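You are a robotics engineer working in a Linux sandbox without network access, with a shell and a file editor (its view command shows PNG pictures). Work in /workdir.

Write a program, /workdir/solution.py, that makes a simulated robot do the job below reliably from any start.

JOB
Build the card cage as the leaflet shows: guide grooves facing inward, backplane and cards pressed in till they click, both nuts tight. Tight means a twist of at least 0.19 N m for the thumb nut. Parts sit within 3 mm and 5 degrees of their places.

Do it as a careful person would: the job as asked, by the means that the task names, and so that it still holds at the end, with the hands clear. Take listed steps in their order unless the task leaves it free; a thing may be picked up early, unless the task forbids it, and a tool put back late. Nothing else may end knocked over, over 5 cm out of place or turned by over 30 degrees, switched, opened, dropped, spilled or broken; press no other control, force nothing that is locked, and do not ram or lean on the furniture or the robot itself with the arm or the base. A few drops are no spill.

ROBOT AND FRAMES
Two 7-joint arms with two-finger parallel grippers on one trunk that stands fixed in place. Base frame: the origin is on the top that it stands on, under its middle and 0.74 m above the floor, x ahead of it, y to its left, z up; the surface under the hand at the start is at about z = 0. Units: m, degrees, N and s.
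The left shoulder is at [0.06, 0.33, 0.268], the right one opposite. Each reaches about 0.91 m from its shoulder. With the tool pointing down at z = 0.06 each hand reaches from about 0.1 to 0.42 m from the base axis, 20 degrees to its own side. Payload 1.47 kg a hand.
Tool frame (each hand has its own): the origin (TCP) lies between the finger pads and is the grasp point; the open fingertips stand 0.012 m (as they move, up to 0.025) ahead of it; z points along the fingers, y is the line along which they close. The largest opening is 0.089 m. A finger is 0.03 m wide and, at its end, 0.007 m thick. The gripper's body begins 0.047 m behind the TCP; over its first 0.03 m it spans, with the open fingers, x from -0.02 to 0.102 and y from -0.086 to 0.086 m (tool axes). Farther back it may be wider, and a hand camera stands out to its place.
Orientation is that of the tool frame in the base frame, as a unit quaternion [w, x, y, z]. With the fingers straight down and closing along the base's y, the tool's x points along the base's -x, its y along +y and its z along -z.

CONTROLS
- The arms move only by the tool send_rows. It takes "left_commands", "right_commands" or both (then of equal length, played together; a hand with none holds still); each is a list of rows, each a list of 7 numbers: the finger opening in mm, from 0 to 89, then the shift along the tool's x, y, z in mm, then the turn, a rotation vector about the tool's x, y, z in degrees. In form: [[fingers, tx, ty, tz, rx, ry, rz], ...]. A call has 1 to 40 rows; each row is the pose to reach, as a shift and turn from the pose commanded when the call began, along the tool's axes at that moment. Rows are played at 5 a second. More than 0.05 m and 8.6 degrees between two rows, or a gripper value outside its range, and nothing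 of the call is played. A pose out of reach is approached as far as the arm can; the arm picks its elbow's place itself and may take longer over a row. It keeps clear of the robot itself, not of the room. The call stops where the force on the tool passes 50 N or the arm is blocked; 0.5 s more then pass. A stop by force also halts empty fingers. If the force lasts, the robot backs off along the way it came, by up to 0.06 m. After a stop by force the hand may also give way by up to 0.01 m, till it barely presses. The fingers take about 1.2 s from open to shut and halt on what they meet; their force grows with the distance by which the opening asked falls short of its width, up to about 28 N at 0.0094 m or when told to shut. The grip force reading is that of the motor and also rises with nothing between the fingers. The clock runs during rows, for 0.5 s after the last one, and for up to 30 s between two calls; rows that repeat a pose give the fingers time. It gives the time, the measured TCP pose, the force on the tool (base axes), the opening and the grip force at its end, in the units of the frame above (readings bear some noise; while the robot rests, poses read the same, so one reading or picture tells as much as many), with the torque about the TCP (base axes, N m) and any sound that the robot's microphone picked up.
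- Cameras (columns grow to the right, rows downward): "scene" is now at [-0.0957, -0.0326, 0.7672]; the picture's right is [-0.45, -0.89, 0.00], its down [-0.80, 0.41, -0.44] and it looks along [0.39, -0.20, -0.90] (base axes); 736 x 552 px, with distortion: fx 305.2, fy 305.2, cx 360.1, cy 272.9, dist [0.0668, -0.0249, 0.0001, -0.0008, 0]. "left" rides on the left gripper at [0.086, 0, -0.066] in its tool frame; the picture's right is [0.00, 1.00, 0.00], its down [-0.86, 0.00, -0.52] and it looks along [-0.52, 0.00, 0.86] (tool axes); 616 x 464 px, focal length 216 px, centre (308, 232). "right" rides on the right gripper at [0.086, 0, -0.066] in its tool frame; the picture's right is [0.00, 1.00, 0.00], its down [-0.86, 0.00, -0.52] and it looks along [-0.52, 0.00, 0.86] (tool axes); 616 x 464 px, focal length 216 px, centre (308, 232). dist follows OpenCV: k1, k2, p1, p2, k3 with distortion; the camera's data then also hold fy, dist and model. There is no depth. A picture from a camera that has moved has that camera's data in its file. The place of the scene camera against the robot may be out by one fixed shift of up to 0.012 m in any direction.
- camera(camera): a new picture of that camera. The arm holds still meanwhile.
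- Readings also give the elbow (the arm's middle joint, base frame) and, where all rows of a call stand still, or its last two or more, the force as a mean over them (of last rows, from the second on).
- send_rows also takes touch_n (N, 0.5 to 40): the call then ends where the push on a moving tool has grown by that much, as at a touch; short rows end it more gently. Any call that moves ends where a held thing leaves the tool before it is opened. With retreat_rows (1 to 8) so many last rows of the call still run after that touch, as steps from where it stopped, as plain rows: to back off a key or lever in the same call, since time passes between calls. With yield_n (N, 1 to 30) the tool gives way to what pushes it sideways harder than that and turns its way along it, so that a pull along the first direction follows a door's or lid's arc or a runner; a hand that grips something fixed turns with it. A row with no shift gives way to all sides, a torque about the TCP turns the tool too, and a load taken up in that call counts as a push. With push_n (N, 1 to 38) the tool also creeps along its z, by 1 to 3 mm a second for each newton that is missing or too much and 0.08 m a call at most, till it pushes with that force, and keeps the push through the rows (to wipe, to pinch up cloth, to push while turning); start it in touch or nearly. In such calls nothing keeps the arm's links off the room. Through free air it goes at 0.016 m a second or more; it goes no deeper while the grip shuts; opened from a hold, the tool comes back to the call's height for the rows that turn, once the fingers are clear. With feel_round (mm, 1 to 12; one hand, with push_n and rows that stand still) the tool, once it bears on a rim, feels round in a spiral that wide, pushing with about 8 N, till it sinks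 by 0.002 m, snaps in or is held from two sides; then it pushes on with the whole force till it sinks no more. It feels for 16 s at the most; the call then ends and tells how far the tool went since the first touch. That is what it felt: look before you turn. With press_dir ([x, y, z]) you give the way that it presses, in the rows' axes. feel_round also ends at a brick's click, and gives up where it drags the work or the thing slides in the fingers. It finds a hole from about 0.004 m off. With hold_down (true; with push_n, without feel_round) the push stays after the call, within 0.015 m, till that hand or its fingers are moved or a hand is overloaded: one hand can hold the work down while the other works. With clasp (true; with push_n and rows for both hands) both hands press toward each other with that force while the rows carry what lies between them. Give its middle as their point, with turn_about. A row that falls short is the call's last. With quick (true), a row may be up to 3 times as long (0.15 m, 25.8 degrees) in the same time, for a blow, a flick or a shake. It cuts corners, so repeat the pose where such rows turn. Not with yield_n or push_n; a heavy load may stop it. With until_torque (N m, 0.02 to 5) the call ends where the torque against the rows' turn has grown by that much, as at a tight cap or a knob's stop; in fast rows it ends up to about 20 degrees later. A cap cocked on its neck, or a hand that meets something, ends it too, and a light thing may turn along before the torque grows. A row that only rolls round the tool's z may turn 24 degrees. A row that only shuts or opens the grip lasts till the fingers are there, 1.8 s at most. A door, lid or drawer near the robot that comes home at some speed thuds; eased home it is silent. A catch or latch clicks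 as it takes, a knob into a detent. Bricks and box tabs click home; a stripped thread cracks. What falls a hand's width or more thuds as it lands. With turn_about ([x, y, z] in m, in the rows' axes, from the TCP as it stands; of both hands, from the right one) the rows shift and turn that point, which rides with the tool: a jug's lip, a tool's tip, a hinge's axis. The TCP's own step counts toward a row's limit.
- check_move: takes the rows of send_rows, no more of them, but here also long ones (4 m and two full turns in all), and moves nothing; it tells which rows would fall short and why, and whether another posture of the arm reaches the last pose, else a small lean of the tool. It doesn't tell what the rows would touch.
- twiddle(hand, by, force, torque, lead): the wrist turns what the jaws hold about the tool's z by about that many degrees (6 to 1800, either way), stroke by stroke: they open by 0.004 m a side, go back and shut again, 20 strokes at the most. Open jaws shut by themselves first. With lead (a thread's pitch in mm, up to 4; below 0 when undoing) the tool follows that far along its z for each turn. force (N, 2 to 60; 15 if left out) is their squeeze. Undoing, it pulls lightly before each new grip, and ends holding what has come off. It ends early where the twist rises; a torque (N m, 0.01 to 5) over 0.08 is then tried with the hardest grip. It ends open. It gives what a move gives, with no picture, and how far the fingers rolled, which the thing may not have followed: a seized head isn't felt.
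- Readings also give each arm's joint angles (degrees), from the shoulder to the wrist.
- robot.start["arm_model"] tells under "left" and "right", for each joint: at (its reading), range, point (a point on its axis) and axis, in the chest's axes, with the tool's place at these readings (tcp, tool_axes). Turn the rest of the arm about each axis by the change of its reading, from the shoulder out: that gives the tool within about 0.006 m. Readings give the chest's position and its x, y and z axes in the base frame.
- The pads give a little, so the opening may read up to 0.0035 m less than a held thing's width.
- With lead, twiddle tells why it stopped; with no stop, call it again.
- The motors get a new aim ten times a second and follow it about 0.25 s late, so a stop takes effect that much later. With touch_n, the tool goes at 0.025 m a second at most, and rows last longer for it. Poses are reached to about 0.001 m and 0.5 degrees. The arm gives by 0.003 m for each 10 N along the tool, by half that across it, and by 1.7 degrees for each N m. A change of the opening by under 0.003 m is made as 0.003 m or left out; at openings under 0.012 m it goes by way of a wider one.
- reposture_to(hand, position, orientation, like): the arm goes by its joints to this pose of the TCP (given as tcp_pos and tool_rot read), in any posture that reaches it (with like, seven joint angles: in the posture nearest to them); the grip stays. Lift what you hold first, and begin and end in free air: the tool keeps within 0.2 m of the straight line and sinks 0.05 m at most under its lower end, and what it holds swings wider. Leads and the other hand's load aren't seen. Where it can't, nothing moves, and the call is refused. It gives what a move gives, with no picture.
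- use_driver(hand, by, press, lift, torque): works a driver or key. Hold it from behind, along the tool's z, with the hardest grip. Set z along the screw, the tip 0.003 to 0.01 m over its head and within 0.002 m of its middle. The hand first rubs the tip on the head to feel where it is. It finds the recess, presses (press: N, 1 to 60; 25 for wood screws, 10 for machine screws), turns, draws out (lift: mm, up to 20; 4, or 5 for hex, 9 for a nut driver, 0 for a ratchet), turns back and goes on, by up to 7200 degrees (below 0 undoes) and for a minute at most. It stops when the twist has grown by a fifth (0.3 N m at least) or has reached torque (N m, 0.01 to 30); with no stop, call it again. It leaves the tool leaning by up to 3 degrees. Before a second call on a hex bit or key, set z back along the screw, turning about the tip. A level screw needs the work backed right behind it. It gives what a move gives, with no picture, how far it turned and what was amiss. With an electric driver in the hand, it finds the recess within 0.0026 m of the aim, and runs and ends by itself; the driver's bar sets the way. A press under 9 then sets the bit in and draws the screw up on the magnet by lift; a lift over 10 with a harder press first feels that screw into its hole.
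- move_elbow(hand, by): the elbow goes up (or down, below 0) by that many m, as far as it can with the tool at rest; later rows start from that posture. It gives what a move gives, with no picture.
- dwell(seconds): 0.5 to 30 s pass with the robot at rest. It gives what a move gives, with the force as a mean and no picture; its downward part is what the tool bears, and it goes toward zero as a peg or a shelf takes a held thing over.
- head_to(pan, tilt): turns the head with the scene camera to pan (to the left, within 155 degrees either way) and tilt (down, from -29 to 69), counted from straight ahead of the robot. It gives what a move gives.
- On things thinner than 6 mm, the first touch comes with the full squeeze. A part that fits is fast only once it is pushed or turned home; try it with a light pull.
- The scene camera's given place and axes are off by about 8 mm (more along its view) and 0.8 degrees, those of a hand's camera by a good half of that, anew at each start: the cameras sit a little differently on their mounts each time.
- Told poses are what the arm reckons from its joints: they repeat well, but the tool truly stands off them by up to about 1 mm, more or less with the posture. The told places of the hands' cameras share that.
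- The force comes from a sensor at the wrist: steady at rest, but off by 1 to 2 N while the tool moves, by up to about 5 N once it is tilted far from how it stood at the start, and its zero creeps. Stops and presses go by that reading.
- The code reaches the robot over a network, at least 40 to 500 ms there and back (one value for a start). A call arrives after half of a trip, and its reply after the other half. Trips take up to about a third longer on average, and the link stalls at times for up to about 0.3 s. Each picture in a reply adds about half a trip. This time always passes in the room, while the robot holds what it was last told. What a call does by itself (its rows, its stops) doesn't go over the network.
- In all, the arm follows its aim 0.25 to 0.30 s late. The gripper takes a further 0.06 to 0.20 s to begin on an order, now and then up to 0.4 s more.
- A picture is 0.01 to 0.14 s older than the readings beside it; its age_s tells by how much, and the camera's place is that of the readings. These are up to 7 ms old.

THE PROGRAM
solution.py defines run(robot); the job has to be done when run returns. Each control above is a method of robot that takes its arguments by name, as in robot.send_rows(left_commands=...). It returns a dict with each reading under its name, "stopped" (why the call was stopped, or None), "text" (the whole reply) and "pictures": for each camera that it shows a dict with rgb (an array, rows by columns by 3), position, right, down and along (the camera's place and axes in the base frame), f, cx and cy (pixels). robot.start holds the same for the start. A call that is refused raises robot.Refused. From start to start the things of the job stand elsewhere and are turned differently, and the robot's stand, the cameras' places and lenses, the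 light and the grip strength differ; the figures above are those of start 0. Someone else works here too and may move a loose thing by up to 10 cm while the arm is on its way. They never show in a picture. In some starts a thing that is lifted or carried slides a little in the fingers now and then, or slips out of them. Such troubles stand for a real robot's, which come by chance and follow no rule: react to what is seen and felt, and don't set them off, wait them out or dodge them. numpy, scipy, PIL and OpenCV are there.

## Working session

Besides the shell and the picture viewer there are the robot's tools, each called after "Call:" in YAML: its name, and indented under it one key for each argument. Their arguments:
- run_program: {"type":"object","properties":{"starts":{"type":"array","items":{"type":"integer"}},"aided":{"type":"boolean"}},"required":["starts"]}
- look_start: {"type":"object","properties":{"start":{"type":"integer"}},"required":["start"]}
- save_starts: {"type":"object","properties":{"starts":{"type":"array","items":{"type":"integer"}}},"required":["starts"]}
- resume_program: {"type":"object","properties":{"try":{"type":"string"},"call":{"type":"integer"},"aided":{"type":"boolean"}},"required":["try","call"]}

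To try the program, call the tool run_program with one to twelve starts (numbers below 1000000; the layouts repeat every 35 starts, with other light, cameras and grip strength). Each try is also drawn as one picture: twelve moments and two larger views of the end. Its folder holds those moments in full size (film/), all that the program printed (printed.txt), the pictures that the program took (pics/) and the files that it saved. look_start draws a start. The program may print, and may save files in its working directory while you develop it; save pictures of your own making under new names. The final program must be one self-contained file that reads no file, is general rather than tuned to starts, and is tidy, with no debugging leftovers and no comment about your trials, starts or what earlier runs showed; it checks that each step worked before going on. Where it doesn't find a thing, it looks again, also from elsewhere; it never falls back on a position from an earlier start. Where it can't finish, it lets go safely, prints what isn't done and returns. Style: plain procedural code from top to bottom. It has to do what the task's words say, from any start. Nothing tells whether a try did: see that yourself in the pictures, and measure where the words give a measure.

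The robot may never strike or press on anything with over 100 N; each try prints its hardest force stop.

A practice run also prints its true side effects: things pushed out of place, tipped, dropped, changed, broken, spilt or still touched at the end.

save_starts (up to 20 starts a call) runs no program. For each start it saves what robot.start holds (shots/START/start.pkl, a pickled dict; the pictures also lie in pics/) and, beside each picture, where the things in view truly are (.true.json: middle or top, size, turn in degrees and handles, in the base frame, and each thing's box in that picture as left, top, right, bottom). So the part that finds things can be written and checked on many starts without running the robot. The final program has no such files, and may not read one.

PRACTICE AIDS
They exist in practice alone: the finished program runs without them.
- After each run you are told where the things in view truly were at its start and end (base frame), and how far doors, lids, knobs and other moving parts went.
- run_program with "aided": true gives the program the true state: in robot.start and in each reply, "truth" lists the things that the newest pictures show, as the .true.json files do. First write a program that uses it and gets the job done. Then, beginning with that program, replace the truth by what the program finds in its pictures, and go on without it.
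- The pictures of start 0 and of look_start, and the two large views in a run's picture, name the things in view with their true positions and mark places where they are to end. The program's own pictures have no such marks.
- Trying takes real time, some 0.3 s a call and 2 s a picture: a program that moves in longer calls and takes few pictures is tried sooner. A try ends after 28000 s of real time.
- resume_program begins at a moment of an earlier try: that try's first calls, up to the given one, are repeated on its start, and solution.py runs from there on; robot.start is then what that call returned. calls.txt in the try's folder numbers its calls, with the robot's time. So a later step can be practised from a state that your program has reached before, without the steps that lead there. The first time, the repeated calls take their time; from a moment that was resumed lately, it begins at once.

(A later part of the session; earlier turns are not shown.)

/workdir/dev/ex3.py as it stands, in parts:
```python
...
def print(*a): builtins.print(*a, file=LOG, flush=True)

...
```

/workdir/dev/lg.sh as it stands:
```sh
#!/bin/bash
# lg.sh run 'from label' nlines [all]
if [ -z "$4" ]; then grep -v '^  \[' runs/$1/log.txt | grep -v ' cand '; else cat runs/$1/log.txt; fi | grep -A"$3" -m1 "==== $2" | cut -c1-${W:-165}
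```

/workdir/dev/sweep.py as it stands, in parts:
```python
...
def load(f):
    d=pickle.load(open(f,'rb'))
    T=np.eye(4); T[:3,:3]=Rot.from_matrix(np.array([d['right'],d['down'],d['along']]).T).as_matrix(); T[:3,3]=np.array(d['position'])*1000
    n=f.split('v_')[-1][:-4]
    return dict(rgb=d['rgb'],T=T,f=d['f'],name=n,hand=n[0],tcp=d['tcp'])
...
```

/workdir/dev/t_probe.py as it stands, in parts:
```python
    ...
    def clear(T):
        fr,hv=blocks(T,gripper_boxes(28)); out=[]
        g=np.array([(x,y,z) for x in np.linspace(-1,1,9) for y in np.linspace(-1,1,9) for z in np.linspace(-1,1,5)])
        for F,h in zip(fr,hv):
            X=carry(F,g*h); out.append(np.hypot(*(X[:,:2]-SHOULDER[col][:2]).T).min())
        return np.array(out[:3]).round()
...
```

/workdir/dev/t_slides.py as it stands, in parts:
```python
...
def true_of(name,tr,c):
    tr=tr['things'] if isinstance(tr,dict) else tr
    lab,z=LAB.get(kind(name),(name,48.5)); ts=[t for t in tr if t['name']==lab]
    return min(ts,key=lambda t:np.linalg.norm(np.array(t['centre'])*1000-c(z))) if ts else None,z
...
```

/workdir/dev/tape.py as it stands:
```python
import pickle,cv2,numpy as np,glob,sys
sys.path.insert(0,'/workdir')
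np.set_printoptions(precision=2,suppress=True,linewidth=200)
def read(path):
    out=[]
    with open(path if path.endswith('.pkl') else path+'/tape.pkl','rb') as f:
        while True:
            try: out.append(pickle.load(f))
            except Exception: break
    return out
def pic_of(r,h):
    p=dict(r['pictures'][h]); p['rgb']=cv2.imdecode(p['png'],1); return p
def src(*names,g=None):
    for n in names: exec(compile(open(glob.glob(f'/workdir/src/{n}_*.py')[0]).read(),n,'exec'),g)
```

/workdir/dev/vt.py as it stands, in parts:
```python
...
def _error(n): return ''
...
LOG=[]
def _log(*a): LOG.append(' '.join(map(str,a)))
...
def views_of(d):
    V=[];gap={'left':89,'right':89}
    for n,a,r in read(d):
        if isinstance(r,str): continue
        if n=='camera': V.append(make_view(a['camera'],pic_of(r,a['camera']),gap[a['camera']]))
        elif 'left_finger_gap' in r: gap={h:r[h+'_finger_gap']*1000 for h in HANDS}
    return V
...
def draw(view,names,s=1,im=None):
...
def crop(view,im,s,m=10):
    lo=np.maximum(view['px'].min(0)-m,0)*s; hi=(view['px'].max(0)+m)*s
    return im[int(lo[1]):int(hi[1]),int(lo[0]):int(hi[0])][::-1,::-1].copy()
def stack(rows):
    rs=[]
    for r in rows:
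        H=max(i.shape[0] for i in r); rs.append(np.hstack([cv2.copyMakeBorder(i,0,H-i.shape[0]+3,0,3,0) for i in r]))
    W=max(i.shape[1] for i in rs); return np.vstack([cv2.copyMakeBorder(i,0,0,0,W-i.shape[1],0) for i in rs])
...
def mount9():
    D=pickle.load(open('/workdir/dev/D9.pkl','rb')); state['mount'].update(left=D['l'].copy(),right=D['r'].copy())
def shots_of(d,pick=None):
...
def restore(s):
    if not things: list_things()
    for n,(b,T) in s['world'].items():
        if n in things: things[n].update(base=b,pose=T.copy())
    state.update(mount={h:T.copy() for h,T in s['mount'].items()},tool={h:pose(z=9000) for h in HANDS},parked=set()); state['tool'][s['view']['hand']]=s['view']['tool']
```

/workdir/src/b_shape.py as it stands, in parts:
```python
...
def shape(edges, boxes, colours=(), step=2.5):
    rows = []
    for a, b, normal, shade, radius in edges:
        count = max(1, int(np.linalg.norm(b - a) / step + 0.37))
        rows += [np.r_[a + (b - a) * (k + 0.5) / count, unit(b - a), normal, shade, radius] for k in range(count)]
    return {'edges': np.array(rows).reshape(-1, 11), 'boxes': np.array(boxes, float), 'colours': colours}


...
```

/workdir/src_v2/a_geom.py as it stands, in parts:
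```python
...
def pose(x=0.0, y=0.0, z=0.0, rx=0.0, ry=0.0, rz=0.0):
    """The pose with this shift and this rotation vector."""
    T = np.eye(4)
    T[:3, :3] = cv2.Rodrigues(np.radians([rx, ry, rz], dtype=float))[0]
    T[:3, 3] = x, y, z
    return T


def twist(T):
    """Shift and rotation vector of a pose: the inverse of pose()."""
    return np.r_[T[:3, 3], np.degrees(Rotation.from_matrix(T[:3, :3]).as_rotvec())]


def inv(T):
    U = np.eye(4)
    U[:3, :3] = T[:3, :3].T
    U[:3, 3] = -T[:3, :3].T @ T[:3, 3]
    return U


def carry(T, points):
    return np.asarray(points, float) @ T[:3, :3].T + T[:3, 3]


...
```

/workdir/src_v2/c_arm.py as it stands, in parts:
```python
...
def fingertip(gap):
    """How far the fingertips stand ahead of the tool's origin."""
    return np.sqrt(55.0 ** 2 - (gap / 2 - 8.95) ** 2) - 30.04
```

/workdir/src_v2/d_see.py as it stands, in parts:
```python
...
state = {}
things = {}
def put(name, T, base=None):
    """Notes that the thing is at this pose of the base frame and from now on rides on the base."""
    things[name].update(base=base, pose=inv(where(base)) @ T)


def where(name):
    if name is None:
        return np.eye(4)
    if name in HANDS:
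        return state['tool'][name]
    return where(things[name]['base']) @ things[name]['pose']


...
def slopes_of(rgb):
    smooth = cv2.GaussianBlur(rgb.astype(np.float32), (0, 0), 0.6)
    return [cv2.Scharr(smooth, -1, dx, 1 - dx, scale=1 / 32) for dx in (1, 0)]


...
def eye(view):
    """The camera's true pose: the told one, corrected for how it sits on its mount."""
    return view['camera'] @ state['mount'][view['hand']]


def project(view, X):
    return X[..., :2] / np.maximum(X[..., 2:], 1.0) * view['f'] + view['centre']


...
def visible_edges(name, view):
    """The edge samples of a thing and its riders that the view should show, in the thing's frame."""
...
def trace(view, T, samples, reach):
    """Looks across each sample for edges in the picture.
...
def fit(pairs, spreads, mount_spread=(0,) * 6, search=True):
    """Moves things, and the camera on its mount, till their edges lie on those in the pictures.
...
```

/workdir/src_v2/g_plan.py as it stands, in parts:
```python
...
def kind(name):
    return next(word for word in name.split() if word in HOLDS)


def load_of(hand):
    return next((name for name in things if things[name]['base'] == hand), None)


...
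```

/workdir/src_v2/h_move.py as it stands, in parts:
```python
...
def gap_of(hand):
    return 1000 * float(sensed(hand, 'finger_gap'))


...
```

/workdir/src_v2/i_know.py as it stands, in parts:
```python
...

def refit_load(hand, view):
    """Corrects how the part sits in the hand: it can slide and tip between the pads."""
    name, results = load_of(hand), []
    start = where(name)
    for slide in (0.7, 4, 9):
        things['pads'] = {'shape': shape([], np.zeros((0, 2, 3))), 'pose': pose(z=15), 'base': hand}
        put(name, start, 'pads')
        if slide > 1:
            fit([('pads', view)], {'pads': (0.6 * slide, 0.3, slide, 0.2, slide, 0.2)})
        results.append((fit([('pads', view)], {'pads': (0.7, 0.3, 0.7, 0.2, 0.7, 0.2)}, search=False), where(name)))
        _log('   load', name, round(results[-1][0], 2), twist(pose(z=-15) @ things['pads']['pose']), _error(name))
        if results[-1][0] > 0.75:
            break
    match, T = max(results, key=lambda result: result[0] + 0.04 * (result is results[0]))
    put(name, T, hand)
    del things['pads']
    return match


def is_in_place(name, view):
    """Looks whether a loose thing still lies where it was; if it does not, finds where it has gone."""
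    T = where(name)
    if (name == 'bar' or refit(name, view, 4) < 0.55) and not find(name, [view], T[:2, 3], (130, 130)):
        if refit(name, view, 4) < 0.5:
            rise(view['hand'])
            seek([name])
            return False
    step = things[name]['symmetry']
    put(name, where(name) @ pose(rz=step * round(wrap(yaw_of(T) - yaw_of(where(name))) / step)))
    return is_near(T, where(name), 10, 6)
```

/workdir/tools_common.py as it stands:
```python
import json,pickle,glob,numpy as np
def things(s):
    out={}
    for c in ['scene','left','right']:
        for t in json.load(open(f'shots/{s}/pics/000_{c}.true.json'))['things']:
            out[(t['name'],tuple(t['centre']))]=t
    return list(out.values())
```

```bash
cd /workdir && python3 - <<'EOF'
p='/workdir/src/i_know.py'; s=open(p).read()
a=s.index('def refit_load'); b=s.index('def is_in_place')
s=s[:a]+'''def support(view, T, samples):
    """How strongly the picture shows an edge at each sample."""
    weight, offset, _, _ = trace(view, T, samples, 3)
    return (weight * np.exp(-0.5 * (offset / 1.2) ** 2)).max(1)


def refit_load(hand, view):
    """Looks whether the part has slid down or tipped between the pads, and if so notes how it sits now."""
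    name = load_of(hand)
    start, samples = where(name), visible_edges(name, view)
    pads = carry(where(hand), (0, 0, fingertip(gap_of(hand)) - 8))
    heading = np.degrees(np.arctan2(*where(hand)[1::-1, 1])) - 90
    best, before, slope = (0.2, start), support(view, start, samples), trace(view, start, samples, 1)[2]
    for slide in (2.5, 5, 10):
        things['pads'] = {'shape': shape([], np.zeros((0, 2, 3))), 'pose': pose(*pads, rz=heading), 'base': None}
        put(name, start, 'pads')
        fit([('pads', view)], {'pads': (0.1 * slide, 0.1, slide, 0.1, slide, 0.1)})
        change = twist(inv(start) @ where(name))
        telling = abs(slope @ change) > 2
        gain = (support(view, where(name), samples) - before)[telling].sum() / (telling.sum() + 6)
        _log('   load', name, round(gain, 2), telling.sum(), twist(inv(pose(*pads, rz=heading)) @ where('pads')), _error(name))
        best = max(best, (gain, where(name)), key=lambda result: result[0])
    put(name, best[1], hand)
    del things['pads']
    return best[0]


'''+s[b:]
open(p,'w').write(s)
EOF
cat > /tmp/t4.py <<'EOF'
import sys; sys.path.insert(0,'/workdir/dev')
from vt import *
from t_slides import true_of
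from collections import defaultdict
H=pickle.load(open('/tmp/held.pkl','rb'))
R=defaultdict(list); part=int(sys.argv[1]); t0=time.time()
for s in H[part::2]:
    restore(s); v=s['view']; v['slopes']=slopes_of(v['rgb']); h=v['hand']; name=s['name']; state['reply']={h+'_finger_gap':v['gap']/1000}
    T=where(name); t,z=true_of(name,s['truth'],lambda z:carry(T,(0,0,z)))
    if t is None: continue
    e=(np.array(t['centre'])*1000-carry(T,(0,0,z)))
    if np.linalg.norm(e)>2.6 or t['tilt']>1:
        g=refit_load(h,v); print('REAL',s['run'][9:],s['n'],name,e.round(1),t['tilt'],'->',round(g,2),(np.array(t['centre'])*1000-carry(where(name),(0,0,z))).round(1),round(np.degrees(np.arccos(min(where(name)[2,2],1))),1)); continue
    pads=carry(where(h),(0,0,fingertip(v['gap'])-8)); F=pose(*pads,rz=np.degrees(np.arctan2(*where(h)[1::-1,1]))-90)
    for case in ((0,0),(4,0),(3,4),(7,-9)):
        if case!=(0,0) and kind(name)=='guide' and s['n']%3: continue
        put(name,F@pose(z=case[0],ry=case[1])@inv(F)@T,h); LOG.clear()
        g=refit_load(h,v); d=twist(inv(T)@where(name))
        R[kind(name),case].append(np.r_[g,d])
        if case==(0,0) and g>0.2: print('FALSE',s['run'][9:],s['n'],name,round(g,2),d.round(1))
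    del v['slopes']
pickle.dump(dict(R),open(f'/tmp/R{part}.pkl','wb')); print(time.time()-t0)
EOF
cat > /tmp/t4s.py <<'EOF'
import pickle,numpy as np
np.set_printoptions(precision=1,suppress=True)
A,B=[pickle.load(open(f'/tmp/R{k}.pkl','rb')) for k in (0,1)]
for k in sorted(A):
    r=np.array(A[k]+B.get(k,[])); lat=np.hypot(r[:,1],r[:,2]); good=(lat<1.3)&(abs(r[:,3])<2)&(np.hypot(r[:,4],r[:,5])<1.5)
    print(k,len(r),'accepted',(r[:,0]>0.2).sum(),'good',good.sum(),'gain pct',np.percentile(r[:,0],[10,50,90]).round(2).tolist(),'median err',np.median(r[:,1:6],0),'bad',[x[1:6].round(1).tolist() for x in r[~good][:3]])
EOF
export OMP_NUM_THREADS=1; python3 /tmp/t4.py 0 & OMP_NUM_THREADS=1 python3 /tmp/t4.py 1; wait; python3 /tmp/t4s.py
```

```text
REAL start10 370 second nut [-198.2   59.   -35.3] 0 -> 0.2 [-198.2   59.   -35.3] 0.2
FALSE start11 310 bar 0.37 [ 0.1  1.5  0.6 -0.1 -0.  -0.1]
REAL start11 327 first nut [ 178.4 -257.6 -150.1] 0 -> 0.2 [ 178.4 -257.6 -150.1] 0.2
REAL start15 772 bar [ 101.1 -159.6 -287.1] 90 -> 0.2 [ 101.1 -159.6 -287.1] 17.3
REAL start2 109 guide 3 [-0.3  0.5  0.2] 8 -> 0.2 [-0.3  0.5  0.2] 8.4
REAL start2 217 guide 3 [ 0.9 -0.   0.8] 14 -> 0.28 [-2.3  0.3  1.1] 10.1
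FALSE start22 80 guide 1 0.31 [-0.  -0.4 -1.3 -0.2  0.  -0. ]
REAL start22 187 guide 5 [0.5 1.1 0.6] 5 -> 0.2 [0.5 1.1 0.6] 4.7
FALSE start22 252 guide 7 0.24 [-0.1  9.  -0.7  7.1  0.  -0. ]
FALSE start22 269 guide 8 0.25 [-0.   0.2  2.1  0.2  0.   0. ]
REAL start22 328 blue card [0.3 0.8 0.1] 2 -> 0.2 [0.3 0.8 0.1] 1.5
REAL start22 437 second nut [ 169.5 -121.5  -23.6] 0 -> 0.52 [ 169.6 -121.3  -24.8] 1.9
FALSE start29 157 guide 4 0.22 [-0.  -7.7 -0.2 -5.8  0.  -0. ]
REAL start3 212 guide 1 [0.3 0.  1.5] 3 -> 0.22 [-3.7  0.   2.7] 5.7
REAL start31 91 guide 1 [-0.2 -0.7  0.6] 4 -> 0.2 [-0.2 -0.7  0.6] 3.5
REAL start31 376 second nut [-18.7 206.9 -25.2] 0 -> 0.2 [-18.7 206.9 -25.2] 0.2
REAL start6 65 backplane [ 1.7 -1.  -9.2] 0 -> 0.6 [ 0.9 -0.  -0.6] 0.3
FALSE start6 215 guide 8 0.34 [-0.1 -0.3  1.3 -0.3  0.   0. ]
REAL start6 280 blue card [-0.3  0.1  0.5] 2 -> 0.2 [-0.3  0.1  0.5] 1.6
REAL start8 110 guide 3 [ 0.4 -0.8 -3.2] 1 -> 0.47 [ 0.5 -0.4  0.5] 0.8
FALSE start8 134 guide 4 0.25 [ 0.1  0.1 -1.4  0.1 -0.   0. ]
FALSE start8 157 guide 5 0.29 [-0.2 -0.3 -1.5 -0.2  0.1  0. ]
28.517265558242798
REAL start0 44 backplane [  -0.4   -0.1 -107.6] 0 -> 0.2 [  -0.4   -0.1 -107.6] 0.1
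REAL start10 373 second nut [-198.5   59.7  -24.1] 0 -> 0.2 [-198.5   59.7  -24.1] 0.2
FALSE start11 313 bar 0.29 [ 0.   0.7  0.3  0.  -0.  -0.1]
REAL start11 330 first nut [ 178.8 -257.4 -139.9] 0 -> 0.2 [ 178.8 -257.4 -139.9] 0.2
REAL start15 483 guide 4 [-0.5  0.1  0.4] 3 -> 0.2 [-0.5  0.1  0.4] 2.4
FALSE start17 44 backplane 0.24 [-0.1 -0.2  0.3 -0.6  0.1 -0. ]
FALSE start22 77 guide 1 0.33 [-0.1 -0.4 -1.5 -0.3  0.  -0. ]
FALSE start22 249 guide 7 0.32 [-0.2 -0.7  1.3 -0.4  0.1  0. ]
FALSE start22 266 guide 8 0.27 [ 0.  -0.4  1.3 -0.3 -0.  -0. ]
REAL start22 434 second nut [ 168.6 -118.8  -34. ] 0 -> 0.51 [ 168.7 -118.6  -35.2] 2.1
REAL start31 373 second nut [-19.3 206.5 -34.7] 0 -> 0.2 [-19.3 206.5 -34.7] 0.2
REAL start6 62 backplane [ 0.9  0.3 -9. ] 10 -> 0.69 [ 0.9  0.1 -0.3] 9.8
FALSE start6 212 guide 8 0.33 [-0.1 -0.6  1.  -0.2  0.   0. ]
REAL start6 306 yellow card [   1.7   -2.1 -136. ] 4 -> 0.2 [   1.7   -2.1 -136. ] 0.1
REAL start8 113 guide 3 [ 0.2 -0.3 -2.8] 4 -> 0.33 [0.3 0.  1.2] 3.6
FALSE start8 137 guide 4 0.27 [ 0.1  0.1 -1.4  0.1 -0.   0. ]
29.03087019920349
('backplane', (0, 0)) 22 accepted 1 good 22 gain pct [0.2, 0.2, 0.2] median err [ 0.  0.  0.  0. -0.] bad []
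('backplane', (3, 4)) 22 accepted 22 good 22 gain pct [0.34, 0.46, 0.61] median err [-0.  -0.1  0.2 -0.1  0. ] bad []
('backplane', (4, 0)) 22 accepted 22 good 22 gain pct [0.38, 0.46, 0.59] median err [-0.  -0.1  0.2 -0.1  0. ] bad []
('backplane', (7, -9)) 22 accepted 22 good 22 gain pct [0.42, 0.51, 0.61] median err [-0.  -0.1  0.2 -0.1  0. ] bad []
('bar', (0, 0)) 8 accepted 2 good 7 gain pct [0.2, 0.2, 0.32] median err [ 0.  0.  0.  0. -0.] bad [[0.1, 1.5, 0.6, -0.1, -0.0]]
('bar', (3, 4)) 8 accepted 8 good 6 gain pct [0.51, 0.54, 0.6] median err [ 0.  -0.2 -0.2  0.2 -0. ] bad [[0.1, -1.0, 4.9, -3.3, -0.0], [0.1, -0.7, 4.2, -2.9, -0.0]]
('bar', (4, 0)) 8 accepted 8 good 7 gain pct [0.22, 0.44, 0.48] median err [-0.  -0.2 -0.3 -0.1 -0. ] bad [[0.0, -0.4, -2.7, -1.5, 0.0]]
('bar', (7, -9)) 8 accepted 8 good 7 gain pct [0.43, 0.47, 0.59] median err [-0.  -0.  -0.9 -0.4 -0. ] bad [[0.1, -0.2, -2.0, -0.9, 0.0]]
('card', (0, 0)) 48 accepted 0 good 48 gain pct [0.2, 0.2, 0.2] median err [ 0.  0.  0.  0. -0.] bad []
('card', (3, 4)) 48 accepted 32 good 5 gain pct [0.2, 0.22, 0.3] median err [-0.   2.6  1.7  1.3  0. ] bad [[-0.0, 2.5, 1.4, 1.4, 0.0], [0.0, -1.3, -0.6, -0.6, 0.0], [-0.0, 2.0, 1.6, 1.2, 0.0]]
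('card', (4, 0)) 48 accepted 46 good 17 gain pct [0.21, 0.25, 0.31] median err [-0.1  1.3  0.9  0.8  0. ] bad [[-0.1, -1.4, -1.2, -0.8, 0.0], [0.0, -2.1, -1.1, -1.0, 0.0], [-0.1, 1.6, 0.8, 1.3, 0.1]]
('card', (7, -9)) 48 accepted 46 good 30 gain pct [0.27, 0.33, 0.45] median err [-0.  -0.1  0.   0.5  0. ] bad [[0.0, -3.0, -1.6, -1.3, 0.0], [-0.0, -2.4, -1.8, -1.0, 0.0], [0.1, -2.8, -1.5, -1.3, -0.0]]
('guide', (0, 0)) 156 accepted 12 good 153 gain pct [0.2, 0.2, 0.2] median err [ 0.  0.  0. -0. -0.] bad [[-0.1, 9.0, -0.7, 7.1, 0.0], [-0.0, 0.2, 2.1, 0.2, 0.0], [-0.0, -7.7, -0.2, -5.8, 0.0]]
('guide', (3, 4)) 53 accepted 50 good 36 gain pct [0.32, 0.44, 0.54] median err [-0.  -0.   0.5  0.   0. ] bad [[0.0, -9.1, -0.0, -7.1, -0.0], [8.1, 0.1, -0.1, 0.0, -6.3], [0.0, -8.7, 0.0, -7.1, 0.0]]
('guide', (4, 0)) 53 accepted 50 good 42 gain pct [0.25, 0.38, 0.46] median err [-0.  -0.   0.4 -0.   0. ] bad [[8.0, 0.1, 0.1, 0.0, -6.6], [-7.8, -0.0, 9.3, -0.0, 6.3], [0.0, -0.0, 4.0, -0.0, -0.0]]
('guide', (7, -9)) 53 accepted 52 good 46 gain pct [0.3, 0.41, 0.52] median err [-0.  -0.5 -0.5  0.   0. ] bad [[12.5, 0.0, 7.6, 0.0, -9.0], [0.0, -8.4, 4.8, -5.2, 0.0], [0.0, 5.4, 12.8, 5.2, -0.0]]
('nut', (0, 0)) 8 accepted 0 good 8 gain pct [0.2, 0.2, 0.2] median err [ 0.  0.  0. -0. -0.] bad []
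('nut', (3, 4)) 8 accepted 8 good 8 gain pct [0.55, 0.61, 0.67] median err [ 0.  -0.2  0.1 -0.2 -0. ] bad []
('nut', (4, 0)) 8 accepted 8 good 8 gain pct [0.56, 0.6, 0.67] median err [ 0.   0.  -0.1  0.   0. ] bad []
('nut', (7, -9)) 8 accepted 8 good 8 gain pct [0.55, 0.61, 0.65] median err [ 0.   1.1 -1.   0.5  0. ] bad []
```

```bash
cd /workdir && cat > /tmp/t5.py <<'EOF'
import sys; sys.path.insert(0,'/workdir/dev')
from vt import *
H=pickle.load(open('/tmp/held.pkl','rb'))
from collections import defaultdict
acc=defaultdict(list); S=4
for s in H:
    if kind(s['name'])!='card': continue
    T=s['world'][s['name']][1]; key=tuple(np.round(T[:3,:3],1).ravel()+0.0)
    acc[key].append(s)
row=[]
for key,L in sorted(acc.items(),key=lambda x:-len(x[1]))[:3]:
    print(len(L),twist(inv(L[0]['world'][L[0]['name']][1])).round(0))
    ims=[];gs=[]
    for s in L:
        restore(s); v=s['view']; v['slopes']=slopes_of(v['rgb'])
        # warp to the first view's geometry on the plate's plane
        if not ims: v0=v; U0=inv(eye(v))@where(s['name']); s0=s
        U=inv(eye(v))@where(s['name']); P=np.array([(x,y,85) for x in (-10,10) for y in (-50,50)])
        Hm=cv2.getPerspectiveTransform(project(v,carry(U,P)).astype(np.float32),((project(v0,carry(U0,P))+0.5)*S-0.5).astype(np.float32))
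        w=cv2.warpPerspective(v['rgb'],Hm,(616*S,464*S),flags=cv2.INTER_CUBIC).astype(np.float32); ims.append(w)
        gs.append(np.sqrt(sum((cv2.Scharr(cv2.GaussianBlur(w,(0,0),1.5),-1,dx,1-dx)**2).sum(2) for dx in (1,0))))
    restore(s0); m=np.clip(np.mean(ims,0)*1.5,0,255).astype(np.uint8)[:,:,::-1].copy(); g=np.median(gs,0); g=cv2.cvtColor(np.clip(g/np.percentile(g,99)*255,0,255).astype(np.uint8),cv2.COLOR_GRAY2BGR)
    g=draw(v0,[s0['name']],S,g); row+=[crop(v0,m,S,8),crop(v0,g,S,8)]
im=stack([row]); print(im.shape); cv2.imwrite('pics/h3.png',im)
EOF
python3 /tmp/t5.py
```

```text
bash:  5712 Killed                     python3 /tmp/t5.py
```

View /workdir/pics/h3.png

```text
The path /workdir/pics/h3.png does not exist. Please provide a valid path.
```

```bash
cd /workdir && sed -i 's/(616\*S,464\*S),flags/(400*S,464*S),flags/; s/for s in L:$/for s in L[::max(1,len(L)\/\/10)]:/' /tmp/t5.py && sed -i 's/^H=pickle.load.*/H=[s for s in pickle.load(open("\/tmp\/held.pkl","rb")) if "card" in s["name"]]/' /tmp/t5.py && free -m | head -2 && python3 /tmp/t5.py
```

```text
               total        used        free      shared  buff/cache   available
Mem:            3984         241        3840          13          54        3743
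51 [  -0.   -1.  109. -127. -127.   -0.]
(725, 448, 3)
```

View /workdir/pics/h3.png

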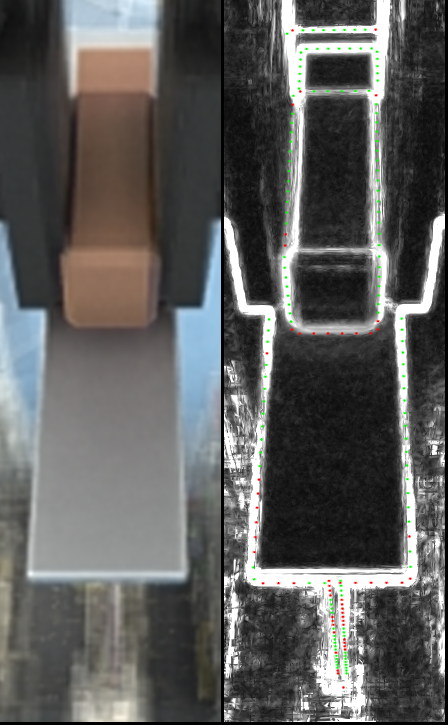

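```bash
cd /workdir && python3 - <<'EOF'
p='/workdir/src/i_know.py'; s=open(p).read()
a=s.index('def refit_load'); b=s.index('def is_in_place')
s=s[:a]+'''def refit_load(hand, view):
    """Looks whether the part has slid down or tipped between the pads, and if so notes how it sits now."""
    name = load_of(hand)
    start = best = where(name)
    samples = visible_edges(name, view)
    slope = trace(view, start, samples, 1)[2]
    pads = pose(*carry(where(hand), (0, 0, fingertip(gap_of(hand)) - 8)), rz=np.degrees(np.arctan2(*where(hand)[1::-1, 1])))
    for slide, tip in ((3, 0), (8, 0), (3, 3), (8, 8)):
        things['pads'] = {'shape': shape([], np.zeros((0, 2, 3))), 'pose': pads, 'base': None}
        put(name, start, 'pads')
        fit([('pads', view)], {'pads': (0.1, 0.3, slide, tip + 0.05, 0.05, 0.05)})
        telling = abs(slope @ twist(inv(best) @ where(name))) > 2
        gain = (support(view, where(name), samples) - support(view, best, samples))[telling].sum() / (telling.sum() + 8)
        _log('   load', name, round(gain, 2), telling.sum(), twist(inv(pads) @ where('pads'))[1:4]) if gain > 0.12 else 0
        if gain > (0.25 if tip else 0.17):
            best = where(name)
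    put(name, best, hand)
    del things['pads']
    _log('   LOAD', name, twist(inv(start) @ best), _error(name))


'''+s[b:]
open(p,'w').write(s)
EOF
sed -i 's/g=refit_load(h,v); d=twist(inv(T)@where(name))/T1=where(name); refit_load(h,v); g=float(abs(T1-where(name)).max()>1e-6); d=twist(inv(T)@where(name))/; s/g=refit_load(h,v); print/refit_load(h,v); g=0; print/; s/if np.linalg.norm(e)>2.6 or/if np.linalg.norm(e)>30: continue\n    if np.linalg.norm(e)>2.6 or/' /tmp/t4.py
sed -i "s/'gain pct'.*round(2).tolist(),//" /tmp/t4s.py
export OMP_NUM_THREADS=1; python3 /tmp/t4.py 0 & OMP_NUM_THREADS=1 python3 /tmp/t4.py 1; wait; python3 /tmp/t4s.py
```

```text
REAL start2 109 guide 3 [-0.3  0.5  0.2] 8 -> 0 [-0.3  0.5  0.2] 8.4
REAL start2 217 guide 3 [ 0.9 -0.   0.8] 14 -> 0 [-2.3  0.3  1.2] 10.0
FALSE start22 80 guide 1 1.0 [-0.  -0.1 -1.4 -0.   0.  -0. ]
REAL start22 187 guide 5 [0.5 1.1 0.6] 5 -> 0 [0.5 1.1 0.6] 4.7
FALSE start22 269 guide 8 1.0 [-0.  0.  2.  0.  0.  0.]
REAL start22 328 blue card [0.3 0.8 0.1] 2 -> 0 [0.3 0.8 0.1] 1.5
REAL start3 212 guide 1 [0.3 0.  1.5] 3 -> 0 [0.3 0.  1.5] 1.6
REAL start31 91 guide 1 [-0.2 -0.7  0.6] 4 -> 0 [-0.2 -0.7  0.6] 3.5
REAL start6 65 backplane [ 1.7 -1.  -9.2] 0 -> 0 [ 1.1 -0.4 -0.5] 1.0
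FALSE start6 215 guide 8 1.0 [-0.1 -0.1  1.3 -0.   0.   0. ]
REAL start6 280 blue card [-0.3  0.1  0.5] 2 -> 0 [-0.3  0.1  0.5] 1.6
REAL start8 110 guide 3 [ 0.4 -0.8 -3.2] 1 -> 0 [ 0.4 -0.6  0.8] 0.4
FALSE start8 134 guide 4 1.0 [ 0.1 -0.  -1.4  0.  -0.   0. ]
FALSE start8 157 guide 5 1.0 [-0.2 -0.  -1.4 -0.   0.   0. ]
31.171222448349
REAL start15 483 guide 4 [-0.5  0.1  0.4] 3 -> 0 [-0.5  0.1  0.4] 2.4
FALSE start22 77 guide 1 1.0 [-0.  -0.2 -1.5 -0.   0.  -0. ]
FALSE start22 249 guide 7 1.0 [-0.1 -0.1  1.2 -0.   0.   0. ]
FALSE start22 266 guide 8 1.0 [ 0.   0.   2.2  0.  -0.   0. ]
REAL start6 62 backplane [ 0.9  0.3 -9. ] 10 -> 0 [ 0.9 -0.1 -0.3] 9.4
FALSE start6 212 guide 8 1.0 [-0.1 -0.1  1.2 -0.   0.   0. ]
REAL start8 113 guide 3 [ 0.2 -0.3 -2.8] 4 -> 0 [ 0.2 -0.1  1.2] 3.1
FALSE start8 137 guide 4 1.0 [ 0.1 -0.  -1.4  0.  -0.   0. ]
31.457382917404175
('backplane', (0, 0)) 22 accepted 0 good 22 median err [ 0.  0.  0.  0. -0.] bad []
('backplane', (3, 4)) 22 accepted 21 good 21 median err [-0.  -0.1  0.2 -0.2  0. ] bad [[0.0, 0.8, 2.4, 4.0, 0.0]]
('backplane', (4, 0)) 22 accepted 22 good 22 median err [-0.  -0.1  0.2 -0.   0. ] bad []
('backplane', (7, -9)) 22 accepted 22 good 22 median err [-0.   0.   0.1  0.1  0. ] bad []
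('bar', (0, 0)) 8 accepted 0 good 8 median err [ 0.  0.  0.  0. -0.] bad []
('bar', (3, 4)) 8 accepted 8 good 7 median err [ 0.  -0.1 -0.2  0.1 -0. ] bad [[-0.1, -1.7, -5.8, -4.0, 0.0]]
('bar', (4, 0)) 8 accepted 8 good 8 median err [ 0.  -0.1 -0.1  0.   0. ] bad []
('bar', (7, -9)) 8 accepted 8 good 6 median err [ 0.   0.7 -0.2  0.2 -0. ] bad [[-0.0, 1.9, 4.5, 4.1, -0.0], [0.0, -1.7, 4.7, -3.4, -0.0]]
('card', (0, 0)) 48 accepted 0 good 48 median err [ 0.  0.  0.  0. -0.] bad []
('card', (3, 4)) 48 accepted 16 good 0 median err [-0.   6.4  3.2  4.   0. ] bad [[-0.0, 6.4, 3.3, 4.0, 0.0], [-0.0, 6.4, 3.3, 4.0, 0.0], [0.0, 6.4, 3.2, 4.0, -0.0]]
('card', (4, 0)) 48 accepted 43 good 43 median err [-0.  -0.   0.2  0.   0. ] bad [[0.0, -0.0, 4.0, -0.0, -0.0], [0.0, -0.0, 4.0, 0.0, 0.0], [-0.0, -0.0, 4.0, 0.0, -0.0]]
('card', (7, -9)) 48 accepted 44 good 18 median err [ 0.  -1.7 -0.7 -0.6  0. ] bad [[0.0, -3.1, -1.6, -1.4, 0.0], [-0.0, -2.6, -2.0, -1.1, 0.0], [0.0, -1.7, -0.8, -0.5, -0.0]]
('guide', (0, 0)) 156 accepted 10 good 154 median err [ 0.  0.  0. -0. -0.] bad [[0.0, 0.0, 2.2, 0.0, -0.0], [-0.0, 0.0, 2.0, 0.0, 0.0]]
('guide', (3, 4)) 53 accepted 50 good 16 median err [-0.   0.1  0.4  0.1  0. ] bad [[-0.0, -5.3, -5.6, -4.0, 0.0], [-0.1, 5.2, -5.1, 4.0, 0.0], [-0.0, -9.1, 0.0, -7.1, -0.0]]
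('guide', (4, 0)) 53 accepted 50 good 49 median err [-0.  -0.   0.6  0.   0. ] bad [[0.0, -0.0, 4.0, -0.0, -0.0], [0.0, 0.0, 4.0, -0.0, -0.0], [0.0, -0.1, 4.0, -0.0, 0.0]]
('guide', (7, -9)) 53 accepted 49 good 38 median err [-0.  -0.6 -0.5 -0.   0. ] bad [[-0.0, -11.5, -20.1, -9.0, -0.0], [0.0, -11.6, -21.3, -9.0, 0.0], [12.5, 0.0, 7.6, 0.0, -9.0]]
('nut', (0, 0)) 8 accepted 0 good 8 median err [ 0.  0.  0. -0. -0.] bad []
('nut', (3, 4)) 8 accepted 8 good 0 median err [ 0.  -0.8  0.1 -4.  -0. ] bad [[0.0, 0.8, 0.1, 4.0, -0.0], [0.0, -0.8, -0.1, -4.0, 0.0], [-0.0, -0.8, 0.1, -4.0, -0.0]]
('nut', (4, 0)) 8 accepted 8 good 8 median err [ 0. -0.  0. -0.  0.] bad []
('nut', (7, -9)) 8 accepted 8 good 6 median err [ 0.   1.1 -0.8  1.3  0. ] bad [[-0.0, 1.2, -0.5, 2.1, 0.0], [-0.0, 1.2, -0.5, 2.1, 0.0]]
```

```bash
cd /workdir && cat dev/t_plan.py && grep -h -B3 -A3 "left the tool" runs/015_start0/log.txt runs/015_start6/log.txt | cut -c1-200; grep -l "left the tool" runs/*/log.txt; grep -h "   rider" runs/015_start{10,11,22}/log.txt | awk '{print $2,$3,$4}' | head -0
```

```text
import sys; sys.path.insert(0,'/workdir/dev')
from vt import *
W=pickle.load(open('dev/W010.pkl','rb'))
def setup(s):
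    reset(); list_things(); tr=truth(s); state['parked']={'right'}
    for n in ('cage','holder','rack','bar'): put(n,tr[n])
    put('backplane',tr['board'])
    for n,x in zip(('green','yellow','red','blue'),RACK_SLOTS): things[n+' card']['pose']=pose(x,0,4)
    if s in W: put('leaflet',W[s]['leaflet'])
    N=tr['nuts']+[W[s][n] for n in NUTS if s in W and W[s][n][2,3]>-100 and all(np.linalg.norm(W[s][n][:2,3]-T[:2,3])>20 for T in tr['nuts'])]
    for n,T in zip(NUTS,N): put(n,pose(*T[:2,3]))
    return len(N)
def lean_of(G): return int(round(np.degrees(np.arcsin(-G[2,0]))))
if __name__=='__main__':
  for s in [int(a) for a in sys.argv[1:]] or range(35):
    nn=setup(s); out=[]; t0=time.time()
    state['mat']=np.ones((350,200))
    for n in ['backplane']+GUIDES+CARDS+['bar']+NUTS[:nn]:
        tag=''
        try:
            choose_way(n); w=state['way']
            if 'relay' in w:
                tag=f"R({w['hand'][0]}>{w['goal'][0,3]:.0f},{w['goal'][1,3]:.0f})"; put(n,w['goal']); state['parked']=set(HANDS)-{w['hand']}; choose_way(n); w=state['way']
        except RuntimeError: out.append(f'{kind(n)[:2]}:FAIL'); put(n,where('cage')@seats(n)[0],'cage'); continue
        p=(w['cost'],w['hand'],w['start'],w['grip'],w['goal']); state['parked']=set(HANDS)-{p[1]}; put(n,p[4],'cage'); l=lean_of(p[3])
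        if n in NUTS: tag+=f'T{plan_twist(n)[0]:.0f}'
        out.append((kind(n)[:2]+':' if n in('backplane','guide 1','red card','bar','first nut') else '')+tag+p[1][0]+('y' if abs(p[3][1,1])>0.7 else '')+(f'@{p[3][1,3]:.0f}' if n=='bar' and abs(p[3][1,3])>25 else '')+(f'{l:+d}' if l else '')+(f'[{p[0]:.0f}]' if p[0]>25 else ''))
    print(s,' '.join(out),f'{time.time()-t0:.0f}s',flush=True)
   refit backplane 0.88 [ 0.01 -0.16  0.64  0.    0.    0.02] TRUE-EST [0.1 0.3 0.7] yaw -0.0 tilt 0
  [40] 86s send l {'touch_n': 5} p=[161.8  62.2  27.8] F=[-0.1, -0.1, -0.1] M=[0.02, -0.02, -0.01] g=26.4  
  [41] 88s send l  p=[161.8  62.2  27.9] F=[-0.2, 1.1, 1.8] M=[0.04, -0.07, 0.01] g=12.0  
  [42] 90s send l  p=[162.5  61.7 136.1] F=[0.1, 0.2, -0.5] M=[-0.02, 0.01, -0.02] g=0.0 STOP stopped in row 6 (left hand): the held thing left the tool; the commanded pose is now the  
TROUBLE backplane stopped in row 6 (left hand): the held thing left the tool; the commanded pose is now the measured one
  [43] 91s send l  p=[162.5  61.7 135.9] F=[0.0, 0.1, -0.4] M=[-0.01, 0.0, -0.02] g=0.0  
LOST backplane [ 167.52   82.73  107.84   -0.08   -0.04 -126.  ] TRUE-EST [  -0.    -0.6 -107.3] yaw 0.0 tilt 0
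  [44] camera left 
--
   rider yellow card 0.77 [ 0.04 -0.2   0.12 -0.02  0.04  0.38] TRUE-EST [ 0.3 -0.5  1.1] yaw -0.4 tilt 0
  [302] 421s send r {'touch_n': 5} p=[ 582.4 -376.5  111.6] F=[0.3, 1.0, 1.0] M=[-0.16, 0.04, 0.0] g=26.0  
  [303] 422s send r  p=[ 582.3 -376.5  111.7] F=[-0.1, 1.1, 1.0] M=[-0.17, 0.02, 0.01] g=13.3  
  [304] 424s send r  p=[ 582.5 -376.2  249.1] F=[0.3, 1.2, 0.9] M=[-0.2, 0.04, 0.0] g=0.0 STOP stopped in row 6 (right hand): the held thing left the tool; the commanded pose is now the 
TROUBLE yellow card stopped in row 6 (right hand): the held thing left the tool; the commanded pose is now the measured one
  [305] 426s send r  p=[ 582.5 -376.2  249.1] F=[0.2, 1.2, 0.8] M=[-0.19, 0.03, 0.0] g=0.0  
LOST yellow card [ 582.27 -376.14  140.86    0.05    0.1   -44.72] TRUE-EST [   0.6   -0.8 -136.4] yaw -0.3 tilt 0
  [306] camera right 
runs/008_start9/log.txt
runs/015_start0/log.txt
runs/015_start15/log.txt
runs/015_start6/log.txt
```

```bash
cd /workdir && W=190 dev/lg.sh 015_start10 'bar' 90 all | grep -v ' cand \|   load' | head -64
```

```text
==== bar at call 312
PLAN bar right 44 [  -0.     -4.68   32.61 -110.4   110.4    29.58] (161.8, -4.2) (522.6, 64.9) 
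  [313] 585s repo r  p=[ 221.4 -346.5  178.7] F=[-0.4, 0.5, 0.2] M=[-0.09, -0.07, -0.03] g=26.0  
  [314] camera right 
  [315] 588s send r  p=[ 220.7 -345.7  178.8] F=[-0.6, 0.8, 0.0] M=[-0.12, -0.09, -0.02] g=30.0  
  [316] 590s send r  p=[ 220.6 -345.8   52.2] F=[-0.4, 0.6, -0.1] M=[-0.11, -0.07, -0.02] g=30.0  
  [317] camera right 
   refit bar 0.94 [ 0.25  0.01 -0.13 -0.01  0.01  0.02] TRUE-EST [ 0.2 -0.9  1.1] yaw 0.3 tilt 0
  [318] 593s send r {'touch_n': 5} p=[ 220.8 -345.5   31.6] F=[-0.5, 0.7, -0.3] M=[-0.09, -0.07, -0.02] g=30.0  
  [319] 595s send r  p=[ 220.9 -345.6   31.7] F=[-0.3, 0.8, -0.2] M=[-0.13, -0.11, -0.05] g=15.9  
  [320] 597s send r  p=[ 220.3 -345.3  183.5] F=[-0.6, 0.9, -1.5] M=[-0.11, -0.09, -0.01] g=15.9  
  [321] 600s repo r  p=[285.3 142.4 182.8] F=[-0.6, 0.5, -1.3] M=[-0.07, -0.06, 0.02] g=15.9  
  [322] camera right 
   refit cage 0.75 [-0.27  0.33  0.28 -0.    0.    0.05] TRUE-EST [ 0.2  0.1 -0.4] yaw -0.2 tilt 0
  [323] 602s send r  p=[285.5 142.8 182.6] F=[-0.6, 0.5, -1.4] M=[-0.06, -0.06, 0.01] g=15.9  
  [324] 604s send r  p=[285.8 142.8 172.2] F=[-0.7, 0.6, -1.3] M=[-0.09, -0.07, 0.02] g=15.9  
  [325] camera right 
   refit cage 0.71 [ 0.04  0.08  0.06  0.   -0.   -0.02] TRUE-EST [ 0.2  0.  -0.5] yaw -0.2 tilt 0
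  [326] 607s send r {'touch_n': 3.5} p=[285.7 143.1 150.4] F=[-0.8, 0.4, -1.3] M=[-0.05, -0.1, 0.02] g=15.9  
   let in bar (0.0, 0.0) [ 0.56  0.33 13.88  0.18 -0.05  0.23]
  [327] 608s send r  p=[285.6 142.9 150.3] F=[-0.8, 0.7, -0.3] M=[-0.08, -0.09, 0.03] g=30.4  
  [328] 610s send r  p=[285.7 142.9 184.3] F=[-0.8, 0.8, -0.2] M=[-0.1, -0.08, 0.04] g=30.4  
  [329] camera right 
   refit cage 0.65 [-0.02 -0.04  0.18 -0.    0.   -0.04] TRUE-EST [ 0.2  0.1 -0.7] yaw -0.2 tilt 0
   rider bar 0.72 [ 0.55  0.18 -1.4   0.18 -0.01  0.18] TRUE-EST [-0.1 -0.6  0.7] yaw -0.4 tilt 0
==== first nut at call 329
PLAN first nut right 14 [  0.     0.    27.85 127.28 127.28  -0.  ] (212.7, 75.2) (518.3, 76.4) 
  [330] 614s repo r  p=[ 113.8 -124.6  174.2] F=[-0.9, 0.6, -0.3] M=[-0.1, -0.13, 0.0] g=30.4  
  [331] camera right 
   refit first nut 1.0 [-0.17 -0.36  0.43  0.    0.01  0.02] TRUE-EST [ 0.2 -0.4 -0.2] yaw 64.9 tilt 0
  [332] 617s send r  p=[ 114.  -124.2  174.5] F=[-0.7, 0.8, -0.3] M=[-0.13, -0.1, 0.0] g=38.4  
  [333] 618s send r  p=[ 114.4 -124.4   51.4] F=[-0.7, 0.5, -0.1] M=[-0.09, -0.09, 0.01] g=38.4  
  [334] camera right 
   refit first nut 0.91 [ 0.06 -0.04 -0.2  -0.   -0.    0.01] TRUE-EST [ 0.1 -0.3  0. ] yaw 64.9 tilt 0
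  [335] 622s send r {'touch_n': 5} p=[ 114.3 -125.2   27.6] F=[-0.7, 0.8, -0.1] M=[-0.15, -0.08, 0.0] g=38.4  
  [336] 623s send r  p=[ 114.3 -125.2   27.7] F=[-0.7, 0.4, 0.1] M=[-0.13, -0.08, -0.01] g=24.8  
  [337] 626s send r  p=[ 113.7 -125.5  177.7] F=[-0.1, 0.5, -0.8] M=[-0.1, 0.01, -0.01] g=24.8  
  [338] 629s repo r  p=[182.4 173.  177.7] F=[-0.6, 0.5, -0.5] M=[-0.1, -0.08, 0.0] g=24.8  
  [339] camera right 
   refit cage 0.62 [ 0.17 -0.18 -0.87 -0.   -0.    0.2 ] TRUE-EST [0.  0.3 0.2] yaw -0.4 tilt 0
  [340] 631s send r  p=[182.3 173.1 177.8] F=[-0.6, 0.3, -0.5] M=[-0.09, -0.08, -0.01] g=24.8  
  [341] 634s send r  p=[181.2 173.7 166.4] F=[-0.5, 0.6, -0.7] M=[-0.12, -0.07, 0.0] g=24.8  
  [342] camera right 
   refit cage 0.65 [ 0.06  0.03  0.2   0.   -0.    0.01] TRUE-EST [-0.   0.2  0. ] yaw -0.4 tilt 0
  [343] 636s send r {'touch_n': 3.5} p=[181.8 173.1 148.8] F=[-0.6, 0.7, 0.1] M=[-0.14, -0.04, 0.01] g=24.8 STOP stopped in row 2 (right hand): the force on the tool changed by as much as wa
   let in first nut (0.0, 0.0) [ 0.02 -0.34  5.92 -0.24  0.   -0.22]
  [344] 638s send r  p=[181.8 173.  148.7] F=[-0.5, 0.7, -0.5] M=[-0.14, -0.07, 0.01] g=38.8  
  [345] 640s send r  p=[181.9 173.  183.5] F=[-0.8, 0.4, -0.2] M=[-0.08, -0.1, -0.02] g=38.8  
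  [346] camera right 
   refit cage 0.63 [-0.21 -0.08  0.09 -0.   -0.   -0.03] TRUE-EST [ 0.2  0.3 -0.1] yaw -0.4 tilt 0
   rider first nut 0.9 [-0.07  0.14 -0.34  0.13  0.02 -0.01] TRUE-EST [ 0.5 -0.3 -0.2] yaw 65.6 tilt 0
TWIST first nut right 5.000000000000028 (517.8, 76.4)
  [347] 643s send r  p=[181.9 173.7 173.6] F=[-0.8, 0.5, -0.4] M=[-0.11, -0.11, 0.0] g=38.8  
  [348] 644s send r  p=[181.9 173.5 179.2] F=[-0.7, 0.5, -0.2] M=[-0.09, -0.1, -0.02] g=38.8  
  [349] camera right 
   refit cage 0.64 [ 0.45 -0.14 -0.1   0.    0.    0.01] TRUE-EST [-0.3  0.5  0. ] yaw -0.4 tilt 0
  [350] 647s send r {'touch_n': 5} p=[182.1 173.  149. ] F=[-0.8, 0.2, -0.7] M=[-0.07, -0.11, 0.0] g=38.8  
  [351] 712s twid r {'by': 1800, 'torque': 0.28} p=[181.4 173.2 146.4] F=[-0.6, 0.7, 0.0] M=[-0.13, -0.08, 0.0] g=38.0  fingers rolled: 1060.0 | strokes: 7
   nut height 118.58818892084129
  [352] 715s send r  p=[181.7 173.3 146.7] F=[-0.9, 0.5, 0.1] M=[-0.1, -0.12, 0.0] g=38.0  
  [353] 716s send r  p=[182.7 172.6 145.9] F=[-0.9, 0.3, -0.2] M=[-0.07, -0.11, 0.0] g=38.0  
  [354] 781s twid r {'by': 1800, 'torque': 0.28} p=[181.3 173.3 143.2] F=[-0.6, 0.5, -0.2] M=[-0.1, -0.07, 0.0] g=37.6  fingers rolled: 1050.0 | strokes: 7
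   nut height 115.3852422261407
  [355] 783s send r  p=[181.5 173.8 143.7] F=[-0.7, 0.5, 0.0] M=[-0.1, -0.1, 0.0] g=37.6  
```

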